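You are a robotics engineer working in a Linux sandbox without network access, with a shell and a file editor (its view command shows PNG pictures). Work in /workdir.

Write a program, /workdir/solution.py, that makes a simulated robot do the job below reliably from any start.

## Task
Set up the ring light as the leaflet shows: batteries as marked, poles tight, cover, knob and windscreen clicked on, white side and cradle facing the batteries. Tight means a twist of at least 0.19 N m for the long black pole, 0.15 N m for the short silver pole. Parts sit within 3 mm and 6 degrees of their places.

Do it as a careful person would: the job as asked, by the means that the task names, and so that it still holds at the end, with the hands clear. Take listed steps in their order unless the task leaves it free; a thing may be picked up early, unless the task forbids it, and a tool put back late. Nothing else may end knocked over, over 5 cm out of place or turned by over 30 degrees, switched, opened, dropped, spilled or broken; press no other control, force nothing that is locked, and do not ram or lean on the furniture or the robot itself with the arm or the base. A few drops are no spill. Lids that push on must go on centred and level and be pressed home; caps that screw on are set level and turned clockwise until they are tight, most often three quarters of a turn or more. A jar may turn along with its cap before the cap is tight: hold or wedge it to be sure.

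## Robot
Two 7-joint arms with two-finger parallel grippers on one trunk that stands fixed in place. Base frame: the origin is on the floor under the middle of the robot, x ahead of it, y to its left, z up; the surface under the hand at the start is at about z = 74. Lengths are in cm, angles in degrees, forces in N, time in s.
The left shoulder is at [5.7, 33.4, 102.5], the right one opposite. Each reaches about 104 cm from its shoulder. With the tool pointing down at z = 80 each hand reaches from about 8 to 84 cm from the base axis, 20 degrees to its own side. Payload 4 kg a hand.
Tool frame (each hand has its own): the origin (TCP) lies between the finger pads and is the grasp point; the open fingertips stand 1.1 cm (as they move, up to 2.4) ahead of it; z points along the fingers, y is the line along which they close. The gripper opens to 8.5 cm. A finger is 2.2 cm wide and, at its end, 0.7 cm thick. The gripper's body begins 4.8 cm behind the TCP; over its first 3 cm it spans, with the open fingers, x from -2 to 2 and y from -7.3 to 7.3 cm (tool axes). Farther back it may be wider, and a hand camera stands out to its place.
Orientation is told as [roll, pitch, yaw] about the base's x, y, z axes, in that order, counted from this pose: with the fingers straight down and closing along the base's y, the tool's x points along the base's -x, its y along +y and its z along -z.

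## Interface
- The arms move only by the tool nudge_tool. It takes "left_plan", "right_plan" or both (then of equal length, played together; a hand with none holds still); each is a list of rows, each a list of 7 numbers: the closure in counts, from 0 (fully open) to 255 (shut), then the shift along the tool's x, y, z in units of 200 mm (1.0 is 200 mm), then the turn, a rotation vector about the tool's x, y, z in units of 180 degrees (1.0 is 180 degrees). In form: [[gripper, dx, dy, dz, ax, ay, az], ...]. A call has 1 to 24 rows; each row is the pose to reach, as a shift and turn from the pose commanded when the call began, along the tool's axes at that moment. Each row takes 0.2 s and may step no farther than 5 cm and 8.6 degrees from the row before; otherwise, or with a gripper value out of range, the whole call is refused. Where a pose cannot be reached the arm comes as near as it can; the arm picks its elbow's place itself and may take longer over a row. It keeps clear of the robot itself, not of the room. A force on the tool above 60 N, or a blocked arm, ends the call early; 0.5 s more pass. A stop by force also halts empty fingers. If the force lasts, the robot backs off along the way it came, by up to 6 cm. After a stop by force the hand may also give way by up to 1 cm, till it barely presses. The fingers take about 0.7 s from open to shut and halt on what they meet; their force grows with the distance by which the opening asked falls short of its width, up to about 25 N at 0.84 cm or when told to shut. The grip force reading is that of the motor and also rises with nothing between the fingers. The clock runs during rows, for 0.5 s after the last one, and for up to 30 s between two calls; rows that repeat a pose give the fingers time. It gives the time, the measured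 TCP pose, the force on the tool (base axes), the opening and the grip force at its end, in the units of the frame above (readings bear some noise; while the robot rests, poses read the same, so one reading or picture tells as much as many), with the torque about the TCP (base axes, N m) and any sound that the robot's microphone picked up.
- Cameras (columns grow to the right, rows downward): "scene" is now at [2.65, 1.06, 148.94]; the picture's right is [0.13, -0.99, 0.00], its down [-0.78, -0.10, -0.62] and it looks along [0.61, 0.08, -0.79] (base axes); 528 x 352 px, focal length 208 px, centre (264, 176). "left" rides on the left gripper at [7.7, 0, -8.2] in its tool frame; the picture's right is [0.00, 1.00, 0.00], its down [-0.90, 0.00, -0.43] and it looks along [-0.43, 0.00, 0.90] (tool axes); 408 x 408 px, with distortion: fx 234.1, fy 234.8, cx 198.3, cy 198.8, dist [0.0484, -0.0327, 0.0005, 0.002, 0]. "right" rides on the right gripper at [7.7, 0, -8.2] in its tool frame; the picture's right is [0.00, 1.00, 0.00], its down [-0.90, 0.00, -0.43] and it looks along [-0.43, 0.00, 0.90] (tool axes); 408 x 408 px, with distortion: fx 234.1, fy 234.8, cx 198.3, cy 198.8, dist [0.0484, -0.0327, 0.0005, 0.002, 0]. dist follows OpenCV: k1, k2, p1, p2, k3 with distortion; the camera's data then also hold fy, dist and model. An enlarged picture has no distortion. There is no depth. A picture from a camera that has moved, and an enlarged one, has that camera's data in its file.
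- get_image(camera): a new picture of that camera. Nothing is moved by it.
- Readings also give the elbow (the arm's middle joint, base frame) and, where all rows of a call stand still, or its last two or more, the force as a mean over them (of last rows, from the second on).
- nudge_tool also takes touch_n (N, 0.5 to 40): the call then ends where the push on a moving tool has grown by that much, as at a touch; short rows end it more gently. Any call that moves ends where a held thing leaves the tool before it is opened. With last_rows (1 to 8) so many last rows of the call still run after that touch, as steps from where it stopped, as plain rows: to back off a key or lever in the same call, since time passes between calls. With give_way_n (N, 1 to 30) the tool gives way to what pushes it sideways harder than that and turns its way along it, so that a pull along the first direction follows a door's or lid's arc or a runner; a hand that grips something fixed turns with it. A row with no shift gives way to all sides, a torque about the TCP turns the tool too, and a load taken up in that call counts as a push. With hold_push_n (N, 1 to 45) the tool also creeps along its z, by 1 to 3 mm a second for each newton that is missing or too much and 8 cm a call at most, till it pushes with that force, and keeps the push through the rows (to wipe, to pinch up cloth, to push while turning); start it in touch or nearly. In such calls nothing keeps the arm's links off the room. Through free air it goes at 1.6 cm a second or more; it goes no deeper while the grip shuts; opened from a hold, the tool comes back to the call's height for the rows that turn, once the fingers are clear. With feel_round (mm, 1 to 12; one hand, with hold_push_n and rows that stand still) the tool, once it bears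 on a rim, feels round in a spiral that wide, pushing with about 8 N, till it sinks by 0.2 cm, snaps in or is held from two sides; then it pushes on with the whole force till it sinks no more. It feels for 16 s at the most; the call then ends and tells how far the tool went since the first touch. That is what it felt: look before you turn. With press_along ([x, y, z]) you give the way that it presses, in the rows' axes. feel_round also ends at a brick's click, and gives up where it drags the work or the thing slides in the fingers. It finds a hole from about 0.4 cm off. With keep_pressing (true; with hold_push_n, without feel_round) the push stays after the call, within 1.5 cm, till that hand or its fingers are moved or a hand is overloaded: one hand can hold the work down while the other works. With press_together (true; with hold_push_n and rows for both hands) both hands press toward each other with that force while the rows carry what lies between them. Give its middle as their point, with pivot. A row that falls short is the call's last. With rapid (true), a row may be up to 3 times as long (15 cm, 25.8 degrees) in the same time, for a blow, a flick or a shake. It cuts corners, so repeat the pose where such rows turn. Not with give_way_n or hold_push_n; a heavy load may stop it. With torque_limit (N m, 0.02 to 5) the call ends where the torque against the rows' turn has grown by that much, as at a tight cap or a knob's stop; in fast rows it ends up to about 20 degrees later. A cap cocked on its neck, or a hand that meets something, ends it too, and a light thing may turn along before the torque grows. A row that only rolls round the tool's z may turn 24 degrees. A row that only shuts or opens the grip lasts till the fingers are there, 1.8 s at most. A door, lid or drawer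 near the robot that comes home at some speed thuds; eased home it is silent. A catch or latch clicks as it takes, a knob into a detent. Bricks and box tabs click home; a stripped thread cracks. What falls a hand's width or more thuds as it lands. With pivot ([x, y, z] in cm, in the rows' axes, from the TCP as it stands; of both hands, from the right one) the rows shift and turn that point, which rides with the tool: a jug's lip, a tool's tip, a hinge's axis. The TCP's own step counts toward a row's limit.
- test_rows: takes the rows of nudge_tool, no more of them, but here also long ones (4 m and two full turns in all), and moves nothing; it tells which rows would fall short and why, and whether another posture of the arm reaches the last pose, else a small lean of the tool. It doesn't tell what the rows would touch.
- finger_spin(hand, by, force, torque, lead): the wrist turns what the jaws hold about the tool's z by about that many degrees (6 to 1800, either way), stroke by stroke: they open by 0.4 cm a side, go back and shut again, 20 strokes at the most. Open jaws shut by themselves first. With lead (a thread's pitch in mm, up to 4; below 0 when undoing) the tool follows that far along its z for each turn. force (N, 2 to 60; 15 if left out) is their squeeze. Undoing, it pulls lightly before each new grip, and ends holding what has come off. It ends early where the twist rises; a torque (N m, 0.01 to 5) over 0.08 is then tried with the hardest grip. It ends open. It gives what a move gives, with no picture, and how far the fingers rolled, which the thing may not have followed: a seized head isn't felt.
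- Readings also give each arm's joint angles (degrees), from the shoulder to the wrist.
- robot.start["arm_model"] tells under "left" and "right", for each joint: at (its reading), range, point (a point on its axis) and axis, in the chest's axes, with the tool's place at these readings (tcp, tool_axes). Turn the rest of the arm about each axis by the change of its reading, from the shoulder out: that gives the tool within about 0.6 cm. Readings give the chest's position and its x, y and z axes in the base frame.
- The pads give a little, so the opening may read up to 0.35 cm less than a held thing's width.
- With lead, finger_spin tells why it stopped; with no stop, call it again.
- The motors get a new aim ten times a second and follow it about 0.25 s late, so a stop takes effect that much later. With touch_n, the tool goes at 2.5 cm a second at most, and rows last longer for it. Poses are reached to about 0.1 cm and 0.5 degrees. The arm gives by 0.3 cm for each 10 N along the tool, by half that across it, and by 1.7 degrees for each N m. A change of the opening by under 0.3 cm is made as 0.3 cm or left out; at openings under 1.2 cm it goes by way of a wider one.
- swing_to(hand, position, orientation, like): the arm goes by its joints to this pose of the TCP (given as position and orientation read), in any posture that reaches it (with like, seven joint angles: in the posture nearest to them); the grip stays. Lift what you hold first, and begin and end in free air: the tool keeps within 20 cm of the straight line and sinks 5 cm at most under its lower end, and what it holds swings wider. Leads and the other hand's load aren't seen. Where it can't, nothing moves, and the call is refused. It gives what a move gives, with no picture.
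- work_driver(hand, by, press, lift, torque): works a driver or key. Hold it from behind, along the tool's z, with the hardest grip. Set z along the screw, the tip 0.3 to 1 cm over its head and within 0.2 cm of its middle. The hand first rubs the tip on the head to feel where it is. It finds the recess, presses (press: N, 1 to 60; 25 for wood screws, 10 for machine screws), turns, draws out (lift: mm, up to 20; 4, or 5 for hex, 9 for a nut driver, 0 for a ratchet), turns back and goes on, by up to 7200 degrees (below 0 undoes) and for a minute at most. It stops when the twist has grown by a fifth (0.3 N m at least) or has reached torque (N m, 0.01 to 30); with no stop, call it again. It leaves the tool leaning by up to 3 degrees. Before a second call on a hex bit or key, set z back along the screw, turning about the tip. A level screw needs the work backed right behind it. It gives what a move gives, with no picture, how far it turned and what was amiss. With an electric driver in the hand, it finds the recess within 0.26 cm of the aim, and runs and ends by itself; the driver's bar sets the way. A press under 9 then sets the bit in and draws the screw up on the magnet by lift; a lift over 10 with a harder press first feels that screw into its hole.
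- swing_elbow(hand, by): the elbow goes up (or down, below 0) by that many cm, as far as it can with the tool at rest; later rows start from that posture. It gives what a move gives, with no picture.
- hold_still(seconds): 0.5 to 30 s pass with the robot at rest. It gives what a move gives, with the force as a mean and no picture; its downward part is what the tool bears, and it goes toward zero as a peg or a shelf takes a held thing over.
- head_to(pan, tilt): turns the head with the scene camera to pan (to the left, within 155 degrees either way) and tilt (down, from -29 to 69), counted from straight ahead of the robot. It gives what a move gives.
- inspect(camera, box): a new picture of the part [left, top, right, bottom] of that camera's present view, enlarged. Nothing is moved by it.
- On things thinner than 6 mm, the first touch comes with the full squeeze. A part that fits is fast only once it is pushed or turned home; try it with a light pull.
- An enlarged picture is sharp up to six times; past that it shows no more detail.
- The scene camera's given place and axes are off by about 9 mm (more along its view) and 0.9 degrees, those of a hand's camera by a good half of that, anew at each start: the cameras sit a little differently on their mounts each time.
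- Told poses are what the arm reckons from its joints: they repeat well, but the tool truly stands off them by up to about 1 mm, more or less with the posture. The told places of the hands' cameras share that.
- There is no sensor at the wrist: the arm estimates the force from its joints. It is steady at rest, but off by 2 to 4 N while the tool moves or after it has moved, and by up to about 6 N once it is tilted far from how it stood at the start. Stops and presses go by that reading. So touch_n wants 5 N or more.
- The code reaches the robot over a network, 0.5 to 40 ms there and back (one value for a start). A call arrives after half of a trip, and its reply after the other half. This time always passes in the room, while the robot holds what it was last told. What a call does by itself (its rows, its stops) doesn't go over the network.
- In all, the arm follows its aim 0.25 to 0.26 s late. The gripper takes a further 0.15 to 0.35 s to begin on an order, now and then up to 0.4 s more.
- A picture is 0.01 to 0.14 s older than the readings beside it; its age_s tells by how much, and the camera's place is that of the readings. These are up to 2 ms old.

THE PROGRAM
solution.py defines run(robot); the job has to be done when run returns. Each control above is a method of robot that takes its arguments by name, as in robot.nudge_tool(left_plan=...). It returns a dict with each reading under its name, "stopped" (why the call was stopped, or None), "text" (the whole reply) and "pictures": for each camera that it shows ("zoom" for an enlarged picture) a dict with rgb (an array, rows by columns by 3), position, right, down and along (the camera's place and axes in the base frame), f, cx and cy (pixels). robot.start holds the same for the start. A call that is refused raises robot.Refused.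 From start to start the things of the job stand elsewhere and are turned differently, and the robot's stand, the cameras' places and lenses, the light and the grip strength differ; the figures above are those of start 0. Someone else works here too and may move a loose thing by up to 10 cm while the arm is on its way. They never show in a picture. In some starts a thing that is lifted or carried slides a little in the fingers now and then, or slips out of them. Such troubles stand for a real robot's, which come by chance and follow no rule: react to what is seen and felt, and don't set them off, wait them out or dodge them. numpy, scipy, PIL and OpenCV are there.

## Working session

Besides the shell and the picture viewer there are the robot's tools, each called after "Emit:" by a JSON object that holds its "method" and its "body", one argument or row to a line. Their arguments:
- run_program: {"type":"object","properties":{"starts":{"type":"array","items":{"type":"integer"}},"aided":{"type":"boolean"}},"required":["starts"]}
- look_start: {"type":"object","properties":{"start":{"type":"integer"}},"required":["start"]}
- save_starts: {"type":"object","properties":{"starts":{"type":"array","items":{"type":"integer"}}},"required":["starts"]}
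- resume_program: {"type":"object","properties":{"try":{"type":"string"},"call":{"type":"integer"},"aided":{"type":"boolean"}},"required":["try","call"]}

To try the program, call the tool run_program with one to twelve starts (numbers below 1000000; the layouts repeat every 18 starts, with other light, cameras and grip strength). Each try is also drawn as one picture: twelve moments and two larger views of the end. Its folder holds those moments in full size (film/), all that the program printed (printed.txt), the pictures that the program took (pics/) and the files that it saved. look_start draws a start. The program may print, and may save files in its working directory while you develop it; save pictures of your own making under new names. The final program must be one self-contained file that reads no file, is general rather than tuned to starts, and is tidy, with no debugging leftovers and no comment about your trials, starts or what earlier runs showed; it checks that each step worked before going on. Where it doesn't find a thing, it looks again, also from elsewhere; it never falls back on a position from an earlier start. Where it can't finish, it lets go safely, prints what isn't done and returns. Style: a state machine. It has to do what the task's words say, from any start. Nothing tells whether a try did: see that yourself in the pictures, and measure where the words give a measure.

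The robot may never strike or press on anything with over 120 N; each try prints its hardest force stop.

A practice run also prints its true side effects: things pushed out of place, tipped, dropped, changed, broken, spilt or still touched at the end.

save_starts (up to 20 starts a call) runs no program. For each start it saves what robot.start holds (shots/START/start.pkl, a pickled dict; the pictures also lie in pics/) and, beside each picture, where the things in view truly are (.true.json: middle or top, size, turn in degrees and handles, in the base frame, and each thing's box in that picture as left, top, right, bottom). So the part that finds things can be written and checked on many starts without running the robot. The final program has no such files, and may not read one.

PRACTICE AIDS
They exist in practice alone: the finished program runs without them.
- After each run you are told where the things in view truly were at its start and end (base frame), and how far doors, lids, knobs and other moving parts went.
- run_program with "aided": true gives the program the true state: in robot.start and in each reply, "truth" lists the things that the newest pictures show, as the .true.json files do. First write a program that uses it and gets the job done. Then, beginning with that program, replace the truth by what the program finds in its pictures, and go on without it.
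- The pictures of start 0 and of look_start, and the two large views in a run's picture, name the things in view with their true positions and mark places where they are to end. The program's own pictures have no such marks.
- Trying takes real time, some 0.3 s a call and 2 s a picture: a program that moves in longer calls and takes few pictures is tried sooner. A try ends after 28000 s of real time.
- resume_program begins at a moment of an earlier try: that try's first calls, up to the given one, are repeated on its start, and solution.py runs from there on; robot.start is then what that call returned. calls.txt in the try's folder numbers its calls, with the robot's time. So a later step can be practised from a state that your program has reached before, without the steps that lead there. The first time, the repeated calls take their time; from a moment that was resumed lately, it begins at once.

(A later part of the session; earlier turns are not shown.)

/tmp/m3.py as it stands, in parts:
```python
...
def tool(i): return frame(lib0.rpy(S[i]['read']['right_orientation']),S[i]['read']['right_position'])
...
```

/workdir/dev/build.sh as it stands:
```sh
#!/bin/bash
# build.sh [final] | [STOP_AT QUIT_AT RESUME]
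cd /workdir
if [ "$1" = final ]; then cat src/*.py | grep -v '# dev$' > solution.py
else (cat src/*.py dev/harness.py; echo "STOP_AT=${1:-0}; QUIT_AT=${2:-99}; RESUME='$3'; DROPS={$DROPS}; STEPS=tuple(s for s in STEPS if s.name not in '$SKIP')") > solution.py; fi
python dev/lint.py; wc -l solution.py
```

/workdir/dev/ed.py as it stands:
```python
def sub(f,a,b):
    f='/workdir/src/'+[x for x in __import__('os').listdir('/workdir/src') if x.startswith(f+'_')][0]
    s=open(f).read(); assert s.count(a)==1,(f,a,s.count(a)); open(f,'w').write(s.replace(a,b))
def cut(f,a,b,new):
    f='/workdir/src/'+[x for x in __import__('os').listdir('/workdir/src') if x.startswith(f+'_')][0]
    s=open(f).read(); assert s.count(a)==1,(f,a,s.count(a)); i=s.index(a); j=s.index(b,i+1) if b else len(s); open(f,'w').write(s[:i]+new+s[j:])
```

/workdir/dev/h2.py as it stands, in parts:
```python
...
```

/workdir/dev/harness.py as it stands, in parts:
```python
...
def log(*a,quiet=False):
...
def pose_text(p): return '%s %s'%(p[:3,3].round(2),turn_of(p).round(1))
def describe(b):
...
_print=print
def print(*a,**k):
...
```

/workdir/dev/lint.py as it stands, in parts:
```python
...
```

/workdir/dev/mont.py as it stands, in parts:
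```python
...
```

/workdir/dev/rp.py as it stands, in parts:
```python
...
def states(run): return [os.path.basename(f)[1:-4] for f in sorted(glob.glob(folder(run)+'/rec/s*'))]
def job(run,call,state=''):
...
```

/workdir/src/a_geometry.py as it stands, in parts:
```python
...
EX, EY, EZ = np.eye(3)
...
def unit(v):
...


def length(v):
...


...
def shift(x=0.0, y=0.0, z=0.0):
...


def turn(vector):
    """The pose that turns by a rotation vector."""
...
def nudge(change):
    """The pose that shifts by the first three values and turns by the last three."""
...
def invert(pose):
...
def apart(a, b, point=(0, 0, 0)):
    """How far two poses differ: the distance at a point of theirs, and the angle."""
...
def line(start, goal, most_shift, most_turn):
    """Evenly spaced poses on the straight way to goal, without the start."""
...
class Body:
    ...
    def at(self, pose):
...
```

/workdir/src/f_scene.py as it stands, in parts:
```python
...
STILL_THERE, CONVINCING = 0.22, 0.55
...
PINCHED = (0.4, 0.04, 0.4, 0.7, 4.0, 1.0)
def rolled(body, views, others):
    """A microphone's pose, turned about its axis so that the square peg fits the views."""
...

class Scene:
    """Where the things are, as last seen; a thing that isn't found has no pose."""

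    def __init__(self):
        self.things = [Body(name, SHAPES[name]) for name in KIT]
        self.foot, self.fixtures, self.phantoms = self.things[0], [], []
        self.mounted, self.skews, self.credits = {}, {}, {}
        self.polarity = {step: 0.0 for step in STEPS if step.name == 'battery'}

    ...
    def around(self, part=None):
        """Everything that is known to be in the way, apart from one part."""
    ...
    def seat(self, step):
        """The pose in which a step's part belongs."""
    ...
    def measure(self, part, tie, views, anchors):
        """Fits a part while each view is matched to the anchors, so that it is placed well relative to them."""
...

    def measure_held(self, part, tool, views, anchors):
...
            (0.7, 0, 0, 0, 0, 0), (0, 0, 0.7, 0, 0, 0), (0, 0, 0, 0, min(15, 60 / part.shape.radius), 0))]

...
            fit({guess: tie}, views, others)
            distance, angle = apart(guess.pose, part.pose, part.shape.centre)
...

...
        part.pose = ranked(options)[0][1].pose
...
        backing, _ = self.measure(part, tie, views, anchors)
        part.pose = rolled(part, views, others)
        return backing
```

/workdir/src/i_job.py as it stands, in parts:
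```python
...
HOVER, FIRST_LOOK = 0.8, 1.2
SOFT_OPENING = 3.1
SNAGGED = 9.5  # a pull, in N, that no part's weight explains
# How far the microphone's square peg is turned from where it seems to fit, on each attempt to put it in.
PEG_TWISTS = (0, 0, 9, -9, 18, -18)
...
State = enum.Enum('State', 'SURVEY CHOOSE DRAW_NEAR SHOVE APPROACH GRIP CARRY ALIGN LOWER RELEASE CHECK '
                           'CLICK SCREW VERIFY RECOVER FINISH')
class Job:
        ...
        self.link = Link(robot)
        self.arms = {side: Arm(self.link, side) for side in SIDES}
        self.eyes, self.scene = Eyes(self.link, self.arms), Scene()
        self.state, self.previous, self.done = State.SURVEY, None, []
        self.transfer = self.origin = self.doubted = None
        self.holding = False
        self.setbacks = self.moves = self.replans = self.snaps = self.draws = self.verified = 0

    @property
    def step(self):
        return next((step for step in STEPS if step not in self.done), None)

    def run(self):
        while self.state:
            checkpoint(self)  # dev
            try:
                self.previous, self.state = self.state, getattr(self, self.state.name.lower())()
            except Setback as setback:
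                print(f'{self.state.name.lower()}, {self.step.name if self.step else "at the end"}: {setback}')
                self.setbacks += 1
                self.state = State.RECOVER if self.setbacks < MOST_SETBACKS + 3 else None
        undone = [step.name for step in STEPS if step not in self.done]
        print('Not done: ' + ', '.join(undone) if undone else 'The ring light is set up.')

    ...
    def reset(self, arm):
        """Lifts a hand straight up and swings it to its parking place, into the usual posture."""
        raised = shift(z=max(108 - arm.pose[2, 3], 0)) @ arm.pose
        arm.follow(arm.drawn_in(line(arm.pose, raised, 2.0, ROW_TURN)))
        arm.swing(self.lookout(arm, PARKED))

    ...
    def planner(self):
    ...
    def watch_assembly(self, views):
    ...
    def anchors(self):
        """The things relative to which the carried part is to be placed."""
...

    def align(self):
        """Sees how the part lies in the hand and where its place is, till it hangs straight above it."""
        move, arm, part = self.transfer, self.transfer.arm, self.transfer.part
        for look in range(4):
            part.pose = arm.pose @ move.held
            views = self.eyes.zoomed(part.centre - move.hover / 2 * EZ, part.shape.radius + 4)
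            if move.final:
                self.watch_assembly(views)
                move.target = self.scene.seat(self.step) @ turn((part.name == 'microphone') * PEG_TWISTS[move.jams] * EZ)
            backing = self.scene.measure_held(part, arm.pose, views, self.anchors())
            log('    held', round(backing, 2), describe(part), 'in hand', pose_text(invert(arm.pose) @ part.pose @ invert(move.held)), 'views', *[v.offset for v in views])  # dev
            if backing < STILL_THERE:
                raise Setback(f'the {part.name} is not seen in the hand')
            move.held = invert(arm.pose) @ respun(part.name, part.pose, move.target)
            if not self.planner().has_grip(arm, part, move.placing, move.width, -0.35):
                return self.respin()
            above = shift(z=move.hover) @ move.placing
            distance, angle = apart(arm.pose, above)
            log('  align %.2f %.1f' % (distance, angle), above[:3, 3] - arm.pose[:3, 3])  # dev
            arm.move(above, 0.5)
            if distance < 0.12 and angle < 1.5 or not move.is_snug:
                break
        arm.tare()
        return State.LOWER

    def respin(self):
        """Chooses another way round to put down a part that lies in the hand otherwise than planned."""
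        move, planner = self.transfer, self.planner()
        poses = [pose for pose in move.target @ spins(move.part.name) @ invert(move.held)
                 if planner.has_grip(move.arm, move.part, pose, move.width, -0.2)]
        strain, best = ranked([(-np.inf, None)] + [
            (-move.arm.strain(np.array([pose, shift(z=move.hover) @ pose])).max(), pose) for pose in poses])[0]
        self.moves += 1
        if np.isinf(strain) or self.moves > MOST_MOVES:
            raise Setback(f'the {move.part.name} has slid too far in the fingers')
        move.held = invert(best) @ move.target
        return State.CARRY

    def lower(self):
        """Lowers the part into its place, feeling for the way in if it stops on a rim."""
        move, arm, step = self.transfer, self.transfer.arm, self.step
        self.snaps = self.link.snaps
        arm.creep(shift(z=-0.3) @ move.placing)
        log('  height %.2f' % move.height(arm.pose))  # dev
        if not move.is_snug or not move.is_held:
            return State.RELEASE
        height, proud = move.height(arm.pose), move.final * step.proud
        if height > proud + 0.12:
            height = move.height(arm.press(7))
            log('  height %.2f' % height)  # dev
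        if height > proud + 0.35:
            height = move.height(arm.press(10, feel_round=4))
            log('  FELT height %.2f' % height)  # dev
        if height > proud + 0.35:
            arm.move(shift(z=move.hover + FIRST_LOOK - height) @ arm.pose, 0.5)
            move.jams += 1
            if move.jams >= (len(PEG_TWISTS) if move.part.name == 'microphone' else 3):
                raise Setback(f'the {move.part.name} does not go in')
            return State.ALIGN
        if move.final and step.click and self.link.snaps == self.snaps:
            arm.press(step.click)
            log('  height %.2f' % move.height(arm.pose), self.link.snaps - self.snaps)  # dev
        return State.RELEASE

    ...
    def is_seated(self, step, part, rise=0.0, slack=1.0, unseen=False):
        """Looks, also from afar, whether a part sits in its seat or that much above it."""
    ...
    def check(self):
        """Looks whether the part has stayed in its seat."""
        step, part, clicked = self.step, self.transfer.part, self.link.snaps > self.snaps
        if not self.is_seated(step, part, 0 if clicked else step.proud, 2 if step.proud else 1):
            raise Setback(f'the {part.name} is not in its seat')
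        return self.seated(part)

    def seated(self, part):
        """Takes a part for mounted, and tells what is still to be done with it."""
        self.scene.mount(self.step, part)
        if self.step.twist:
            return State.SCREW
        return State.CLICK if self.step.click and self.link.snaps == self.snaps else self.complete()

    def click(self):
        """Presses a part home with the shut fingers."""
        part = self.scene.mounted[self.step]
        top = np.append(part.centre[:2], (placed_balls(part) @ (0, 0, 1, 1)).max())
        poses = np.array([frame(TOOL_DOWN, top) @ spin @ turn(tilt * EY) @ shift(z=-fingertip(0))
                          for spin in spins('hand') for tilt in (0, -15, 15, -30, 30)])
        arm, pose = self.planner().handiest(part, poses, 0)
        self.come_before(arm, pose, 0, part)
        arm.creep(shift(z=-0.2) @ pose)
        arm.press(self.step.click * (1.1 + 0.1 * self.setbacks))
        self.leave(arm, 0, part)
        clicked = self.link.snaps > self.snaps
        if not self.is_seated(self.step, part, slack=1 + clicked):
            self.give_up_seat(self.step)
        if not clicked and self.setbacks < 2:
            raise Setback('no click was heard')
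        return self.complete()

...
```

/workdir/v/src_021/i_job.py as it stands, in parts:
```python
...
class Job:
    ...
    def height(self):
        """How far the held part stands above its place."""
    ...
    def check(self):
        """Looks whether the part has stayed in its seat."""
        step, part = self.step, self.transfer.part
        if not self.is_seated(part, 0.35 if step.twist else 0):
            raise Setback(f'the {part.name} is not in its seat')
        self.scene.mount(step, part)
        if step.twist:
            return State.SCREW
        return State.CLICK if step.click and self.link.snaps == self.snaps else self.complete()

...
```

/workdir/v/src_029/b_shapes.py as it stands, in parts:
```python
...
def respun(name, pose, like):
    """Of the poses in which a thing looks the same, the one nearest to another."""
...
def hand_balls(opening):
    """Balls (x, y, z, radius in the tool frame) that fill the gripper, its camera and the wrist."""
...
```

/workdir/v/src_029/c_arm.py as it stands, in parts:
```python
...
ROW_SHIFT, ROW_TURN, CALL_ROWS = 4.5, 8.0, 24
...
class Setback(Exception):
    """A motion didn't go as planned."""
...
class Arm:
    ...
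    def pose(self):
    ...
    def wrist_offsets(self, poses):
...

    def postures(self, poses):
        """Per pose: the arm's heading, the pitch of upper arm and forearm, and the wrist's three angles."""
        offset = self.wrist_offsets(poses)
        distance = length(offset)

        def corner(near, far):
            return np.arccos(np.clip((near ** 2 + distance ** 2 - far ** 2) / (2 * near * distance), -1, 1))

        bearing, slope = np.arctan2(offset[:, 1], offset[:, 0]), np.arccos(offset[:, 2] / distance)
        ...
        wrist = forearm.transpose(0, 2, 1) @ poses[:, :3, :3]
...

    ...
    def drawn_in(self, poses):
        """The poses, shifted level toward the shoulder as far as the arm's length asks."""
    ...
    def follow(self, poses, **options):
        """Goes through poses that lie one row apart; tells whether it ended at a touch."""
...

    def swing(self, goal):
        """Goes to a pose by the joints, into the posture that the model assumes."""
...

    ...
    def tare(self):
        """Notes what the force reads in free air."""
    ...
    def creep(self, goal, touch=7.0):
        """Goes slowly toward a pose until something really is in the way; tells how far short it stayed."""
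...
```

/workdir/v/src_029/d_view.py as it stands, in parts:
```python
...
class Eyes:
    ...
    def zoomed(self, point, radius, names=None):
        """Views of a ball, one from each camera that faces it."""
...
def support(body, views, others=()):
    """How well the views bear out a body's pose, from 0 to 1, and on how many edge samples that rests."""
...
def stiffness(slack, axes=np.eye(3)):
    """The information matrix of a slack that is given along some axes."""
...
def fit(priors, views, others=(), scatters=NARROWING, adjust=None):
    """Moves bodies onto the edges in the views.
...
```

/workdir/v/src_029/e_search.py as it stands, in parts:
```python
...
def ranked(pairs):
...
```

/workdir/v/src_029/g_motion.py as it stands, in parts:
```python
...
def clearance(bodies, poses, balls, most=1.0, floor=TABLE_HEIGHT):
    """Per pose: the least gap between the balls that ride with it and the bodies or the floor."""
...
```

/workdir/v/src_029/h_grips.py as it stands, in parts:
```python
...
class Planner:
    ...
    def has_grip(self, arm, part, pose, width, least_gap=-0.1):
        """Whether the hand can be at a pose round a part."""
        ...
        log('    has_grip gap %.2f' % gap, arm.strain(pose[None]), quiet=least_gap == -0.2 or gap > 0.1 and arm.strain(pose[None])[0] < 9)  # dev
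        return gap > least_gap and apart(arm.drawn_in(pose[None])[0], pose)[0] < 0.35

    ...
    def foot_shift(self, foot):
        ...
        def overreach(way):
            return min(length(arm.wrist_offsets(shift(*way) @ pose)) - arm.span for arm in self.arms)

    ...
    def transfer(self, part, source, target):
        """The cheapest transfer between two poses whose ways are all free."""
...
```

```bash
cd /workdir && python - <<'E'
exec(open('dev/ed.py').read())
cut('f','def slipped(','class Scene:','')
cut('f','    def measure_held',None,'''    def measure_held(self, part, tool, views, anchors):
        """Fits a part that may have sunk, slid or turned between the fingers; tells how well the views bear it out."""
        tie, others = stiffness(PINCHED, tool[:3, :3]), self.around(part)
        sinks = [size * unit(np.append(-tool[2, :3] * (1, 0, 1), (0, 0, 0))) for size in np.arange(0.7, 5, 0.7)]
        strays = [size * np.array(way) for size in (-2, -1, 1, 2) for way in (
            (0.7, 0, 0, 0, 0, 0), (0, 0, 0.7, 0, 0, 0), (0, 0, 0, 0, min(15, 60 / part.shape.radius), 0))]

        def tried(pose, slip):
            guess = part.at(tool @ nudge(slip) @ invert(tool) @ pose)
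            fit({guess: tie}, views, others)
            distance, angle = apart(guess.pose, part.pose, part.shape.centre)
            return support(guess, views, others)[0] - 0.06 * slip.any() - 0.025 * distance - 0.002 * angle, guess

        options = [tried(part.pose, slip) for slip in (np.zeros(6), *strays, *sinks)]
        _, best = ranked(options)[0]
        if best is not options[0][1]:
            options += [tried(best.pose, slip / 2) for slip in strays]
        part.pose = ranked(options)[0][1].pose
        log('    slips %.2f best %.2f' % (options[0][0], ranked(options)[0][0]))  # dev
        backing, _ = self.measure(part, tie, views, anchors)
        part.pose = rolled(part, views, others)
        return backing
''')
sub('i','measure_held(part, arm, views','measure_held(part, arm.pose, views')
E
sed -i 's/measure_held(p,m.arm,/measure_held(p,tool,/' dev/h2.py
cat > dev/h2.sh <<'E'
cd /workdir
(timeout 570 python dev/h2.py 0 $1 | grep ^R > v/h1a.txt &  timeout 570 python dev/h2.py 1 $1 | grep ^R > v/h1b.txt; wait); cat v/h1a.txt v/h1b.txt | python -c "
import sys,numpy as np
L=[l.split() for l in sys.stdin]; print(len(L))
for l in L:
    if float(l[5])>0.7 or float(l[6])>8 or float(l[12])>.25 or float(l[13])>6: print(*l)
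print(np.mean([float(l[-1]) for l in L]))"
E
bash dev/h2.sh 3589
```

```text
278
R 023_start17 379 knob moved 0.2 10 0.54 | d 1.1 0.57 0.03 0 t 1.0
R 029_start60 573 windscreen moved 1.0 8 0.52 | d 3.2 0.51 0.54 5 t 0.7
R 029_start60 650 ring moved 2.5 2 0.54 | d 1.7 0.53 0.04 0 t 2.4
R 023_start1 196 knob moved 0.1 1 0.60 | d 3.0 0.65 0.07 12 t 1.2
R 023_start1 309 silver_pole moved 1.8 1 0.76 | d 0.6 0.74 0.03 0 t 1.1
R 023_start4 621 windscreen moved 1.8 1 0.60 | d 3.3 0.60 0.01 0 t 2.5
R 025_start15 54 battery moved 2.6 10 0.66 | d 1.3 0.66 0.00 0 t 1.7
R 028_start42 84 battery moved 0.1 2 0.68 | d 1.0 0.36 0.97 3 t 1.0
R 028_start42 154 cover moved 0.4 1 0.59 | d 1.4 0.39 1.38 3 t 1.7
R 028_start61 448 windscreen moved 0.1 1 0.45 | d 2.7 0.55 0.08 7 t 1.3
R 028_start71 234 knob moved 0.3 10 0.59 | d 3.7 0.60 0.02 0 t 1.5
R 028_start71 626 silver_pole moved 0.3 1 0.74 | d 1.9 0.69 0.49 1 t 0.5
R 029_start57 183 knob moved 0.1 6 0.63 | d 3.5 0.69 0.05 7 t 1.2
R 029_start57 196 knob moved 0.0 9 0.63 | d 1.9 0.66 0.01 4 t 1.3
R 029_start65 564 windscreen moved 0.2 1 0.62 | d 3.7 0.33 3.57 4 t 1.6
R 029_start65 596 ring moved 4.0 6 0.66 | d 3.8 0.66 0.00 0 t 2.3
R 029_start65 617 ring moved 0.8 4 0.64 | d 1.6 0.64 0.01 0 t 1.4
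1.1924460431654675
```

```bash
cd /workdir && cat > dev/h3.py <<'E'
exec(open('/workdir/dev/rp.py').read())
R=[]
for run in sorted(os.path.basename(p) for p in glob.glob('/workdir/runs/02[235689]_*')):
    for st in states(run):
        if not st.endswith('LOWER'): continue
        try: J=job(run,int(st[:4]),'LOWER')
        except Exception as e: continue
        m=J.transfer; a=m.arm; above=shift(z=m.hover)@m.placing
        R.append((apart(a.drawn_in(above[None])[0],above)[0],apart(a.pose,above)[0],clearance([m.part.at(a.pose@m.held)],a.pose[None],hand_balls(a.opening),floor=0)[0],run,st,m.part.name,m.is_held))
_print(len(R))
for k in range(3):
    for r in sorted(R,key=lambda r:-r[k])[:5]: _print(np.round(r[:3],2),*r[3:])
    _print()
_print([r[3:] for r in R if not r[-1]])
E
python dev/h3.py
```

```text
377
[ 0.48  0.4  -0.2 ] 029_start65 0612_LOWER ring True
[ 0.43  0.08 -0.11] 029_start70 0650_LOWER ring True
[ 0.    0.03 -0.02] 022_start12 0062_LOWER battery True
[ 0.    0.12 -0.07] 022_start12 0092_LOWER battery True
[ 0.    0.05 -0.07] 022_start12 0122_LOWER battery True

[ 0.    0.98 -0.02] 029_start60 0666_LOWER ring True
[ 0.    0.45 -0.07] 026_start34 0333_LOWER black pole True
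[ 0.48  0.4  -0.2 ] 029_start65 0612_LOWER ring True
[ 0.    0.2  -0.04] 026_start35 0272_LOWER crossbar True
[ 0.    0.19 -0.05] 029_start54 0371_LOWER silver pole True

[0.   0.04 0.03] 029_start89 0573_LOWER windscreen True
[0.   0.06 0.03] 022_start2 0235_LOWER knob True
[0.   0.04 0.03] 023_start8 0217_LOWER knob True
[0.   0.1  0.02] 025_start27 0801_LOWER windscreen True
[0.   0.12 0.02] 029_start54 0236_LOWER knob True

[]
```

```bash
cd /workdir && python - <<'E'
exec(open('dev/ed.py').read())
sub('c','''    def postures(self, poses):''','''    def overreach(self, pose):
        return length(self.wrist_offsets(pose)) - self.span

    def postures(self, poses):''')
sub('h','apart(arm.drawn_in(pose[None])[0], pose)[0] < 0.35','arm.overreach(pose) < 0.35')
sub('h','min(length(arm.wrist_offsets(shift(*way) @ pose)) - arm.span for arm in self.arms)','min(arm.overreach(shift(*way) @ pose) for arm in self.arms)')
cut('i','    def align(self):','    def respin','''    def watch_load(self):
        """Sees how the carried part lies in the hand, and where its seat is."""
        move, arm, part = self.transfer, self.transfer.arm, self.transfer.part
        part.pose = arm.pose @ move.held
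        views = self.eyes.zoomed(part.centre - move.hover / 2 * EZ, part.shape.radius + 4)
        if move.final:
            self.watch_assembly(views)
            move.target = self.scene.seat(self.step) @ turn((part.name == 'microphone') * PEG_TWISTS[move.jams] * EZ)
        backing = self.scene.measure_held(part, arm.pose, views, self.anchors())
        log('    held', round(backing, 2), describe(part), 'in hand', pose_text(invert(arm.pose) @ part.pose @ invert(move.held)))  # dev
        gap = clearance([part], arm.pose[None], hand_balls(arm.opening), floor=0)[0]
        if backing < STILL_THERE or gap > 0.5 or not move.is_held:
            raise Setback(f'the {part.name} is not seen in the hand')
        move.held = invert(arm.pose) @ respun(part.name, part.pose, move.target)

    def align(self):
        """Looks and corrects till the part hangs straight above its place."""
        move, arm = self.transfer, self.transfer.arm
        for _ in range(5):
            self.watch_load()
            above, sunk = shift(z=move.hover) @ move.placing, move.hover - move.height(arm.pose)
            fits = self.planner().has_grip(arm, move.part, move.placing, move.width, -0.35)
            if not fits or arm.overreach(above) > 0.5:
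                return self.respin()
            distance, angle = apart(arm.pose, above)
            log('  align %.2f %.1f' % (distance, angle), above[:3, 3] - arm.pose[:3, 3])  # dev
            if sunk > 0.3:
                arm.rise(sunk)
            if arm.move(above, 0.5, touch_n=9):
                arm.rise(FIRST_LOOK)
            elif distance < 0.12 and angle < 1.5 or not move.is_snug:
                break
        arm.tare()
        return State.LOWER

''')
sub('c','''    def swing(self, goal):''','''    def rise(self, height, step=0.5):
        self.follow(self.drawn_in(line(self.pose, shift(z=height) @ self.pose, step, ROW_TURN)))

    def swing(self, goal):''')
sub('i','''        raised = shift(z=max(108 - arm.pose[2, 3], 0)) @ arm.pose
        arm.follow(arm.drawn_in(line(arm.pose, raised, 2.0, ROW_TURN)))
''','''        arm.rise(max(108 - arm.pose[2, 3], 0), 2.0)
''')
sub('i','''        arm.creep(shift(z=-0.3) @ move.placing)
''','''        arm.creep(shift(z=-0.3) @ move.placing)
        if move.height(arm.pose) < -0.22 and move.is_held and not self.clicked:
            arm.creep(shift(z=-MISSED - 0.5) @ move.placing)
''')
sub('i','''        if height > proud + 0.35:
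            arm.move(shift(z=move.hover + FIRST_LOOK - height) @ arm.pose, 0.5)
''','''        if height > proud + 0.35 or height < -MISSED and not self.clicked:
            arm.rise(move.hover + FIRST_LOOK - height)
''')
sub('i','''step.click and self.link.snaps == self.snaps:
            arm.press''','''step.click and not self.clicked:
            arm.press''')
sub('i','''        step, part, clicked = self.step, self.transfer.part, self.link.snaps > self.snaps
        if not self.is_seated(step, part, 0 if clicked else''','''        step, part = self.step, self.transfer.part
        if not self.is_seated(step, part, 0 if self.clicked else''')
sub('i','self.step.click and self.link.snaps == self.snaps else','self.step.click and not self.clicked else')
sub('i','''        clicked = self.link.snaps > self.snaps
        if not self.is_seated(self.step, part, slack=1 + clicked):''','''        if not self.is_seated(self.step, part, slack=1 + self.clicked):''')
sub('i','if not clicked and self.setbacks','if not self.clicked and self.setbacks')
sub('i','''    def run(self):
''','''    @property
    def clicked(self):
        """Whether a snap was heard since the present part came to its seat."""
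        return self.link.snaps > self.snaps

    def run(self):
''')
sub('i','''SOFT_OPENING = 3.1
''','''MISSED = 1.5  # a part that sinks this far below its seat has gone past it
SOFT_OPENING = 3.1
''')
E
dev/build.sh 0 99; sed -n '/def lower/,/def release/p' src/i_job.py
```

```text
2602 solution.py
    def lower(self):
        """Lowers the part into its place, feeling for the way in if it stops on a rim."""
        move, arm, step = self.transfer, self.transfer.arm, self.step
        self.snaps = self.link.snaps
        arm.creep(shift(z=-0.3) @ move.placing)
        if move.height(arm.pose) < -0.22 and move.is_held and not self.clicked:
            arm.creep(shift(z=-MISSED - 0.5) @ move.placing)
        log('  height %.2f' % move.height(arm.pose))  # dev
        if not move.is_snug or not move.is_held:
            return State.RELEASE
        height, proud = move.height(arm.pose), move.final * step.proud
        if height > proud + 0.12:
            height = move.height(arm.press(7))
            log('  height %.2f' % height)  # dev
        if height > proud + 0.35:
            height = move.height(arm.press(10, feel_round=4))
            log('  FELT height %.2f' % height)  # dev
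        if height > proud + 0.35 or height < -MISSED and not self.clicked:
            arm.rise(move.hover + FIRST_LOOK - height)
            move.jams += 1
            if move.jams >= (len(PEG_TWISTS) if move.part.name == 'microphone' else 3):
                raise Setback(f'the {move.part.name} does not go in')
            return State.ALIGN
        if move.final and step.click and not self.clicked:
            arm.press(step.click)
            log('  height %.2f' % move.height(arm.pose), self.link.snaps - self.snaps)  # dev
        return State.RELEASE

    def release(self):
```

```bash
cd /workdir; grep -E '^ *(64[7-9]|65[0-4])\b' runs/029_start60/calls.txt | cut -c1-120; ls runs/029_start60/rec | grep s065; dev/build.sh 0 99 /workdir/runs/029_start60/rec/s0650_ALIGN.pkl
```

```text
647 1022.2 s nudge_tool
648 1025.1 s nudge_tool
649 1025.2 s test_rows
650 1027.0 s nudge_tool
651 1027.1 s inspect
652 1027.1 s inspect
653 1027.1 s inspect
654 1030.3 s nudge_tool
s0650_ALIGN.pkl
2602 solution.py
```

Emit:
{"method": "resume_program", "body": {
  "try": "029_start60",
  "call": 650
}}

```text
start 60: the program ran to its end; ended at 1053 s after 33 calls; force stops 0; side effects: none; picture: runs/030_start60/film.png
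truly, at the start (base frame, cm): ring light foot middle [67.2, 12.4, 77.8], turned -74.0 degrees; crossbar middle [74.0, 36.8, 76.3], turned -92.0 degrees; small light ring middle [70.9, -15.2, 84.4], turned -89.0 degrees; phone cradle middle [59.2, -19.9, 79.6], turned -89.0 degrees; microphone middle [55.0, -20.1, 79.3], turned 20.0 degrees; battery middle [56.3, 50.8, 74.7], turned -103.0 degrees; battery middle [67.9, 35.8, 75.8], turned 104.0 degrees; battery middle [60.3, 56.1, 74.7], turned -145.0 degrees; battery cover middle [59.1, 29.7, 76.7], turned 26.0 degrees; dimmer knob middle [55.9, 39.8, 75.4], turned 69.0 degrees; long black pole middle [67.0, -15.3, 79.3], turned -1.0 degrees; short silver pole middle [78.9, -20.4, 75.3], turned 106.0 degrees; foam windscreen middle [65.4, -8.5, 77.0], turned -82.0 degrees; ring parts board middle [64.4, -12.3, 75.5], turned -89.0 degrees; battery parts board middle [67.5, 36.9, 74.9], turned -92.0 degrees
truly, at the end (base frame, cm): ring light foot middle [67.2, 12.4, 77.8], turned -74.0 degrees; crossbar middle [72.5, 14.0, 79.8], turned 106.0 degrees; small light ring middle [72.6, 14.0, 101.5], turned -74.0 degrees; phone cradle middle [69.3, 23.9, 83.5], turned -74.0 degrees; microphone middle [75.4, 3.9, 83.2], turned 17.0 degrees; battery middle [60.8, 13.2, 76.4], turned -74.0 degrees; battery middle [66.6, 14.8, 76.3], turned -74.0 degrees; battery middle [63.7, 14.0, 76.3], turned -74.0 degrees; battery cover middle [63.7, 14.0, 77.2], turned 106.0 degrees; dimmer knob middle [64.2, 6.8, 76.8], turned 96.0 degrees; long black pole middle [72.5, 13.9, 84.4], turned -113.0 degrees; short silver pole middle [72.5, 13.9, 90.7], turned 84.0 degrees; foam windscreen middle [75.4, 3.9, 87.1], turned 55.0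 degrees; ring parts board middle [64.4, -12.3, 75.5], turned -89.0 degrees
The ring light is set up.
```

```bash
cd /workdir && cut -c1-170 runs/030_start60/log.txt | head -40; dev/build.sh 0 99 /workdir/runs/029_start65/rec/s0596_ALIGN.pkl
```

```text
resume /workdir/runs/029_start60/rec/s0650_ALIGN.pkl 1027.0 1027.0
ALIGN ring call 650 t=1027 real 0
    assembly [67.21 12.18 77.75] yaw -74.8 tilt 0.2 [0.57 0.   0.   0.   0.72 0.54 0.42 0.23 0.3  0.3  0.22 0.34] [ 47   0   0   0  62  22  49  51 124 214  25  45] [ 0.27
    slips 0.17 best 0.44
    held 0.57 [ 72.43  13.22 103.59] yaw -74.8 tilt 2.2 in hand [-1.08  0.07  2.36] [-1.1  1.2 -0.5]
  align 0.93 2.2 [0.05 0.02 0.93]
      #654 nudge l2 t=1030  [ 71.18  18.61 112.85] F [ 0.6  2.1 -1.6] w 2.08 29.2   
      #655 nudge l2 t=1031 {'touch_n': 9} [ 71.23  18.54 113.6 ] F [ 0.9  2.1 -1. ] w 2.08 28.3   
    assembly [67.16 12.29 77.75] yaw -74.0 tilt 0.2 [0.61 0.   0.   0.   0.81 0.56 0.58 0.69 0.74 0.5  0.4  0.42] [ 58   0   0   0  80  22 112  74 121 243  37  45] [-0.04
    slips 0.53 best 0.53
    held 0.53 [ 72.51  13.62 104.48] yaw -75.3 tilt 0.5 in hand [-0.09 -0.01 -0.1 ] [-0.3  0.   0. ]
  align 0.20 1.3 [-0.13  0.08 -0.13]
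      #659 nudge l1 t=1034 {'touch_n': 9} [ 71.05  18.61 113.49] F [1.5 3.  1.7] w 2.08 28.9   
    assembly [67.14 12.28 77.75] yaw -74.0 tilt 0.2 [0.62 0.   0.   0.   0.83 0.57 0.51 0.68 0.71 0.49 0.4  0.54] [ 58   0   0   0  81  22  92  74 121 239  37  45] [ 0.01
    slips 0.54 best 0.54
    held 0.55 [ 72.5   13.79 104.34] yaw -73.6 tilt 0.1 in hand [-0.03  0.04  0.01] [ 0.  -0.1 -0.1]
  align 0.07 0.5 [ 0.07 -0.02  0.  ]
      #663 nudge l1 t=1036 {'touch_n': 9} [ 71.08  18.63 113.53] F [ 1.3  1.5 -1.4] w 2.08 28.3   
LOWER ring call 663 t=1036 real 22
      #664 nudge l11 t=1039 {'touch_n': 7.0} [ 71.05  18.61 110.72] F [0.2 2.  4.4] w 2.08 28.8   
  height 0.04
RELEASE ring call 664 t=1039 real 27
      #665 nudge l1 t=1041  [ 71.03  18.61 110.73] F [2.  1.3 0.8] w 4.45 0.0   
      #666 nudge l5 t=1042  [ 70.75  19.89 112.76] F [ 0.4  2.7 -0.6] w 4.45 0.0   
CHECK ring call 666 t=1042 real 31
    assembly [67.2  12.36 77.75] yaw -74.0 tilt 0.2 [0.64 0.   0.   0.   0.82 0.57 0.59 0.72 0.79 0.51 0.41 0.81] [ 62   0   0   0  84  22 140  82  84 255  37  56] [-0.17
  seated? 0.61 n329 0.14 0.4 [-0.02 -0.12  0.06] [-0.1 -0.3  0.2] [ 72.44  13.88 101.6 ] yaw -73.8 tilt 0.3
CHOOSE None call 669 t=1042 real 34
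VERIFY None call 669 t=1042 real 34
      #671 nudge l12 t=1047  [ 55.99  47.93 112.65] F [0.9 1.3 1. ] w 4.45 0.0   
      #672 nudge l12 t=1050  [ 42.42  73.53 112.35] F [ 0.5  0.7 -0.5] w 4.45 0.1   
    assembly [67.33 12.34 77.75] yaw -73.7 tilt 0.2 [0.69 0.   0.   0.   0.35 0.66 0.5  0.76 0.75 0.6  0.51 0.34 0.71] [ 84   0   0   0 134  29 217 107  82 329  27  14  4
  seated? 0.72 n329 0.05 0.2 [-0.03 -0.01  0.04] [ 0.1 -0.   0.2] [69.4 23.9 83.5] yaw -73.8 tilt 0.1
    assembly [67.46 12.35 77.75] yaw -73.6 tilt 0.2 [0.62 0.   0.   0.   0.4  0.34 0.42 0.78 0.68 0.64 0.38 0.44 0.68] [ 45   0   0   0  88  20 176  79  83  77 103 116 11
  seated? 0.84 n115 0.03 0.1 [-0.01 -0.    0.02] [-0.1  0.1  0.5] [75.7   3.82 87.04] yaw -71.6 tilt 0.3
    assembly [67.59 12.51 77.75] yaw -74.4 tilt 0.2 [0.44 0.   0.   0.   0.48 0.   0.33 0.47 0.35 0.4  0.3  0.35 0.31] [ 12   0   0   0   8   0 119  96 125 232  64  82 35
  seated? 0.60 n358 0.06 1.0 [-0.02 -0.03  0.05] [ 0.4 -0.1  0.9] [ 72.86  13.97 101.59] yaw -73.5 tilt 0.2
FINISH None call 681 t=1050 real 52
      #683 nudge l1 t=1053  [ 42.32  73.63 112.12] F [0.1 1.8 1.4] w 4.45 0.0   
!! The ring light is set up.
2602 solution.py
```

View /workdir/runs/030_start60/film.png

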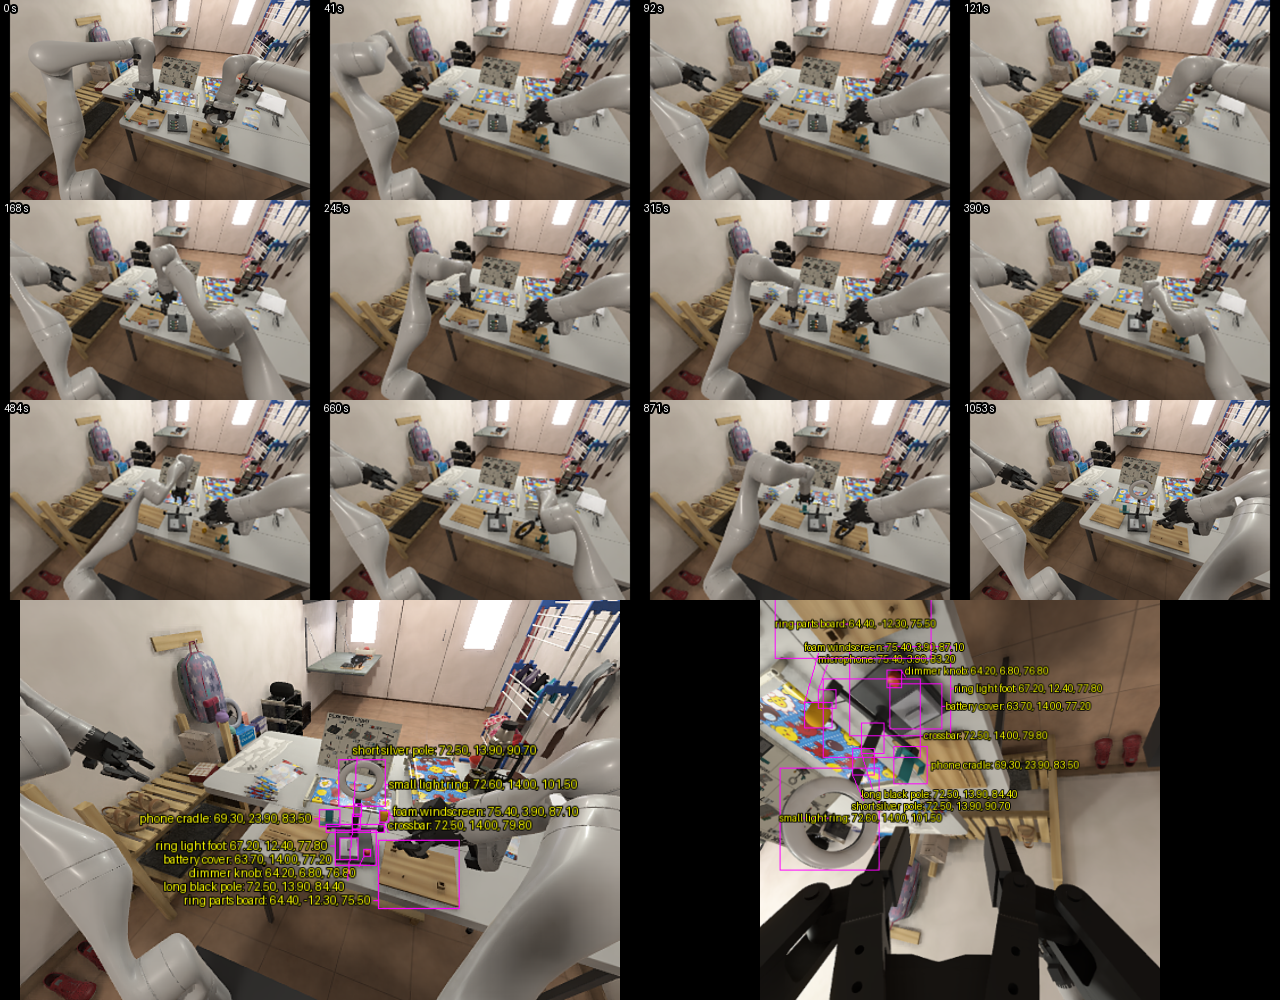

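```bash
cd /workdir && sed -n 132,286p src/a_geometry.py; sed -n 1,100p src/b_shapes.py; dev/build.sh 0 99; rm -rf v/src_031; cp -r src v/src_031; df -h /workdir | tail -1
```

```text
class Box:
    """A block that is part of a shape, 'quiet' if its edges don't show; a 'hole' or 'print' has no height."""

    def __init__(self, size, z, colour, at=(0, 0), fillet=0.0, kind='edge'):
        self.half = np.array([size[0], size[1], z[1] - z[0]]) / 2
        self.pose = shift(*at, (z[0] + z[1]) / 2)
        self.inverse = invert(self.pose)
        self.colour, self.fillet, self.kind = colour, fillet, kind

    def edges(self):
        inner, rows, flat = self.half - self.fillet, [np.zeros((0, 13))], self.half[2] == 0
        for along in () if self.kind == 'quiet' else (0, 1) if flat else (0, 1, 2):
            i, j = sorted({0, 1, 2} - {along})
            for a, b in itertools.product((-1, 1), (1,) if flat else (-1, 1)):
                tangent, face_a, face_b = np.eye(3)[along], a * np.eye(3)[i], b * np.eye(3)[j]
                points = np.outer(spread(inner[along], 0.4), tangent) + inner * (face_a + face_b)
                rows.append(edge_rows(points, tangent, face_a, face_b, self.fillet))
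        return np.vstack(rows)

    def flanks(self):
        return np.zeros((0, 13))

    def pieces(self):
        """Sets of points whose convex hulls make up the solid."""
        return [CORNERS * self.half]

    def core(self):
        return np.array(list(itertools.product(*[spread(half, 3.0, 4) for half in self.half])))

    def distance(self, points):
        beyond = np.abs(apply(self.inverse, points)) - self.half
        return length(np.maximum(beyond, 0)) + np.minimum(beyond.max(axis=-1), 0)

    def hides(self, points, eye, margin):
        origins = apply(self.inverse, points)
        half = np.maximum(self.half + margin - 0.35 * self.fillet, 1e-3)
        near, far = slab_span(origins, apply(self.inverse, eye) - origins, half)
        return np.maximum(near.max(axis=-1), 0) < np.minimum(far.min(axis=-1), 1)


class Round:
    """A cylinder, cone or tube that is part of a shape; one of no height is the mouth of a hole."""

    def __init__(self, radius, z, colour, at=(0, 0), fillet=(0.0, 0.0), pose=None, bore=0.0,
                 rims=(True, True)):
        self.radii = np.broadcast_to(radius, 2).astype(float)
        self.half = np.array([self.radii.max(), self.radii.max(), (z[1] - z[0]) / 2])
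        self.pose = (frame() if pose is None else pose) @ shift(*at, (z[0] + z[1]) / 2)
        self.inverse = invert(self.pose)
        self.colour, self.fillet, self.bore, self.rims = colour, fillet, bore, rims
        self.kind = 'mouth' if z[0] == z[1] else 'edge'

    def edges(self):
        angles = np.pi * spread(1.0, 0.35 / (np.pi * self.radii.max()), 40)
        outward = np.column_stack([np.cos(angles), np.sin(angles), 0 * angles])
        tangent, rows = np.cross(EZ, outward), [np.zeros((0, 13))]
        for side, radius, fillet, shown in zip((-1, 1), self.radii, self.fillet, self.rims):
            if shown:
                points = outward * (radius - fillet) + side * (self.half[2] - fillet) * EZ
                rows.append(edge_rows(points, tangent, outward, side * EZ, fillet))
            if shown and self.bore:
                points = outward * (self.bore + fillet) + side * (self.half[2] - fillet) * EZ
                rows.append(edge_rows(points, tangent, -outward, side * EZ, fillet))
        return np.vstack(rows)

    def flanks(self):
        """Samples on the axis; the outline lies one radius to either side of them."""
        half = self.half[2] - sum(self.fillet) / 2
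        if self.bore or half < 0.15 or abs(self.radii[0] - self.radii[1]) > 0.3 * half:
            return np.zeros((0, 13))
        z = spread(half, 0.35) + (self.fillet[0] - self.fillet[1]) / 2
        rows = np.vstack([edge_rows(np.outer(z, EZ), side * EZ, 0 * EZ, 0 * EZ, 0.0) for side in (-1, 1)])
        rows[:, 12] = np.tile(np.interp(z, [-self.half[2], self.half[2]], self.radii), 2)
        return rows

    def pieces(self):
        angles = np.linspace(0, 2 * np.pi, 17)
        circle = np.column_stack([np.cos(angles), np.sin(angles), 0 * angles])
        if not self.bore:
            return [np.vstack([radius * circle + z * EZ for radius, z
                               in np.linspace((self.radii[0], -self.half[2]), (self.radii[1], self.half[2]), 5)])]
        rims = np.array([radius * circle + side * self.half[2] * EZ
                         for radius in (self.bore, self.half[0]) for side in (-1, 1)])
        return [rims[:, index:index + 2].reshape(-1, 3) for index in range(16)]

    def core(self):
        if not self.bore:
            return np.outer(spread(self.half[2], 1.5), EZ)
        angles = np.pi * spread(1.0, 0.25)
        return (self.bore + self.half[0]) / 2 * np.column_stack([np.cos(angles), np.sin(angles), 0 * angles])

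    def distance(self, points):
        local = apply(self.inverse, points)
        radial = length(local[..., :2])
        out = radial - self.half[0]
        if self.bore:
            out = np.maximum(out, self.bore - radial)
        up = np.abs(local[..., 2]) - self.half[2]
        return np.hypot(np.maximum(out, 0), np.maximum(up, 0)) + np.minimum(np.maximum(out, up), 0)

    def hides(self, points, eye, margin):
        origins = apply(self.inverse, points)
        rays = apply(self.inverse, eye) - origins
        margin -= 0.35 * max(self.fillet)
        near, far = slab_span(origins[..., 2], rays[..., 2], max(self.half[2] + margin, 1e-3))
        near, far = np.maximum(near, 0), np.minimum(far, 1)
        speed = dot(rays[..., :2], rays[..., :2]) + 1e-12
        middle = -dot(origins[..., :2], rays[..., :2]) / speed
        nearest = dot(origins[..., :2], origins[..., :2]) - middle ** 2 * speed

        def reach(radius):
            return np.sqrt(np.maximum(radius ** 2 - nearest, 0) / speed)

        outer = reach(self.radii.min() + margin)
        near, far = np.maximum(near, middle - outer), np.minimum(far, middle + outer)
        if not self.bore:
            return near < far
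        inner = reach(self.bore - margin)
        return (near < far) & ((near < middle - inner) | (far > middle + inner))


class Shape:
    """A rigid thing made of solids, with samples of the edges that a camera may see."""

    def __init__(self, *solids):
        self.all_solids = solids
        self.solids = [solid for solid in solids if solid.half[2] > 0]
        rows, colours, kinds = [], [], []
        for solid in solids:
            for part, kind in ((solid.edges(), solid.kind), (solid.flanks(), 'flank')):
                vectors = part[:, :12].reshape(-1, 4, 3) @ solid.pose[:3, :3].T
                vectors[:, 0] += solid.pose[:3, 3]
                rows.append(np.hstack([vectors.reshape(-1, 12), part[:, 12:]]))
                colours += [solid.colour] * len(part)
                kinds += [kind] * len(part)
        rows = np.vstack(rows)
        bare = self.distance(rows[:, :3]) > -rows[:, 12] - 0.03
        self.rows, self.colours, self.kinds = rows[bare], np.array(colours)[bare], np.array(kinds)[bare]
        balls = self.rows[self.distance(self.rows[:, :3]) < 0.05 - self.rows[:, 12]][:, [0, 1, 2, 12]]
        self.balls = balls[thinned(len(balls), 160)]
        corners = np.vstack([apply(solid.pose, CORNERS * solid.half) for solid in solids])
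        self.low, self.high = corners.min(axis=0), corners.max(axis=0)
        self.centre, self.radius = (self.low + self.high) / 2, length(self.high - self.low) / 2

    def distance(self, points):
        return np.min([solid.distance(points) for solid in self.solids], axis=0)

    def hides(self, points, eye, margin):
        return np.any([solid.hides(points, eye, margin) for solid in self.solids], axis=0)

    def edge_points(self, eye):
        """For all samples: the point seen from eye, its outward normal, and how it shows."""
        point, tangent, face_a, face_b = (self.rows[:, i:i + 3] for i in (0, 3, 6, 9))
        sight = unit(eye - point)
        a, b = dot(face_a, sight), dot(face_b, sight)


# ----------------------------------------------------------------------------- the kit
# A part's origin is the middle of its underside, and its z axis points up, as assembled.
# On the foot, x runs from the batteries to the knob and y from the batteries to the post.

TABLE_HEIGHT = 74.0
PLATE_TOP = 1.6
POST = (0.0, 5.5)
KNOB_SHAFT = (4.5, -4.5)
BAYS = ((-2.5, 0.0), (-2.5, -3.0), (-2.5, -6.0))
SOCKET_OFFSET = 10.5
THREAD_LEAD = 1.25
BOARD_SIZE, BOARD_TOP = (26.0, 21.0), 1.1
HOLDERS = {'ring': ((3, 6.5), (-5, -5.5), (-10, -5.5)), 'cradle': ((-9.6, 6.2), (7.5, -5.0))}
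RING_FACE = shift(z=10.6) @ turn(90 * EX)


def bay_solids(x, y):
    solids = [Box((4.8, 1.12), (1.63, 1.63), 'any', (x, y), kind='print')]
    for end in (-1, 1):
        solids += [Box((0.26, 1.0), (PLATE_TOP, 2.75), 'metal', (x + 2.74 * end, y), 0.1),
                   Box((0.2, 1.77), (PLATE_TOP, 2.4), 'dark', (x + 3.0 * end, y), kind='quiet')]
        solids += [Box((0.55, 0.3), (PLATE_TOP, 2.4), 'dark', (x + 2.0 * end, y + side), kind='quiet')
                   for side in (-0.89, 0.89)]
    return solids


def crossbar_solids(end):
    socket = (end * SOCKET_OFFSET, 0)
    return [Box((8.4, 1.15), (0.25, 1.25), 'dark', (end * 5.4, 0), 0.15),
            Box((2.1, 2.1), (0, 2.4), 'dark', socket),
            Box((1.5, 1.5), (2.4, 2.4), 'dark', socket, kind='hole')]


SHAPES = {
    'foot': Shape(
        Box((15, 17), (0, PLATE_TOP), 'dark', fillet=0.3),
        Round((2.0, 1.4), (PLATE_TOP, 2.6), 'dark', POST, rims=(False, False)),
        Round(1.4, (2.6, 4.6), 'dark', POST, rims=(False, True)),
        Box((1.34, 1.34), (4.6, 6.2), 'metal', POST, 0.1),
        Round(0.4, (6.2, 7.6), 'metal', POST, (0, 0.15), rims=(False, True)),
        Round(1.3, (PLATE_TOP, 1.9), 'dark', KNOB_SHAFT),
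        Round(0.28, (1.9, 3.0), 'metal', KNOB_SHAFT, (0, 0.12), rims=(False, True)),
        *[solid for bay in BAYS for solid in bay_solids(*bay)]),
    'board': Shape(Box(BOARD_SIZE, (0, BOARD_TOP), 'wood')),
    'racks': Shape(*[Box((9.8, 0.6), (BOARD_TOP, 1.9), 'wood', (-6.3, y)) for y in (-8.35, -4.73)]),
    'holders': Shape(
        *[Box((2.1, 2.1), (BOARD_TOP, 3.1), 'wood', at) for at in HOLDERS['cradle']],
        *[Round(0.3, (BOARD_TOP, 2.1), 'wood', at) for at in HOLDERS['ring'][1:]],
        Round(0.45, (BOARD_TOP, 3.1), 'wood', HOLDERS['ring'][0])),
    'battery': Shape(
        Round(0.7, (0, 3.3), 'green', fillet=(0.05, 0), rims=(True, False)),
        Round(0.7, (3.3, 5.0), 'orange', fillet=(0, 0.05))),
    'cover': Shape(
        Box((6.8, 8.7), (0, 1.85), 'grey', fillet=0.05),
        Box((1.2, 4.3), (1.65, 3.2), 'grey', fillet=0.15)),
    'knob': Shape(
        Round(1.2, (0, 1.8), 'red', fillet=(0.03, 0.25)),
        Round(0.42, (0, 0), 'any', rims=(True, False))),
    'crossbar': Shape(
        Box((2.8, 2.8), (0, 1.6), 'dark'),
        Box((1.47, 1.47), (1.6, 1.6), 'dark', kind='hole'),
        *crossbar_solids(-1), *crossbar_solids(1)),
    'black pole': Shape(
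        Round(1.25, (0, 7.0), 'dark', fillet=(0.05, 0.1)),
        Round(0.4, (7.0, 8.4), 'metal', fillet=(0, 0.15), rims=(False, True))),
    'silver pole': Shape(
        Round(1.25, (0, 5.0), 'metal', fillet=(0.05, 0.08)),
        Round(0.43, (5.0, 7.0), 'metal', fillet=(0, 0.15), rims=(False, True))),
    'cradle': Shape(
        Box((3.1, 0.6), (2.3, 9.0), 'teal', (0, 0.45), 0.12),
        Box((7.95, 2.19), (2.08, 2.57), 'teal', (0, -0.32), 0.1),
        *[Box((0.36, 2.19), (2.3, 5.14), 'teal', (x, -0.32), 0.1) for x in (-3.8, 3.8)],
        Box((1.17, 1.17), (0, 2.08), 'dark')),
    'microphone': Shape(
        Round(1.05, (2.3, 6.1), 'metal', fillet=(0.1, 0.1)),
        Round(0.94, (6.1, 8.4), 'dark', fillet=(0, 0.5)),
        Box((1.17, 1.17), (0, 2.3), 'dark')),
    'windscreen': Shape(
        Round(1.7, (0, 3.8), 'yellow', fillet=(0.05, 1.35)),
        Round(1.12, (0, 0), 'any', rims=(True, False))),
    'ring': Shape(
        Round(8.0, (-1.08, 0.08), 'dark', pose=RING_FACE, bore=5.22, fillet=(0.5, 0)),
        Round(7.92, (0.08, 0.98), 'white', pose=RING_FACE, bore=5.25, fillet=(0, 0.85), rims=(False, True)),
        Round(1.08, (0, 3.0), 'dark', rims=(True, False))),
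}
# How many turns about its z axis leave a thing the same; the others are round.
SYMMETRY = {'foot': 1, 'cradle': 1, 'ring': 1, 'board': 2, 'cover': 2, 'crossbar': 2, 'microphone': 4}


@functools.cache
def spins(name):
    count = SYMMETRY.get(name, 24)
    return np.array([turn(360 * index / count * EZ) for index in range(count)])


def respun(name, pose, like):
    """Of the poses in which a thing looks the same, the one nearest to another."""
    if name not in SYMMETRY:
2602 solution.py
/dev/vda        252G  7.9G   74G  10% /
```

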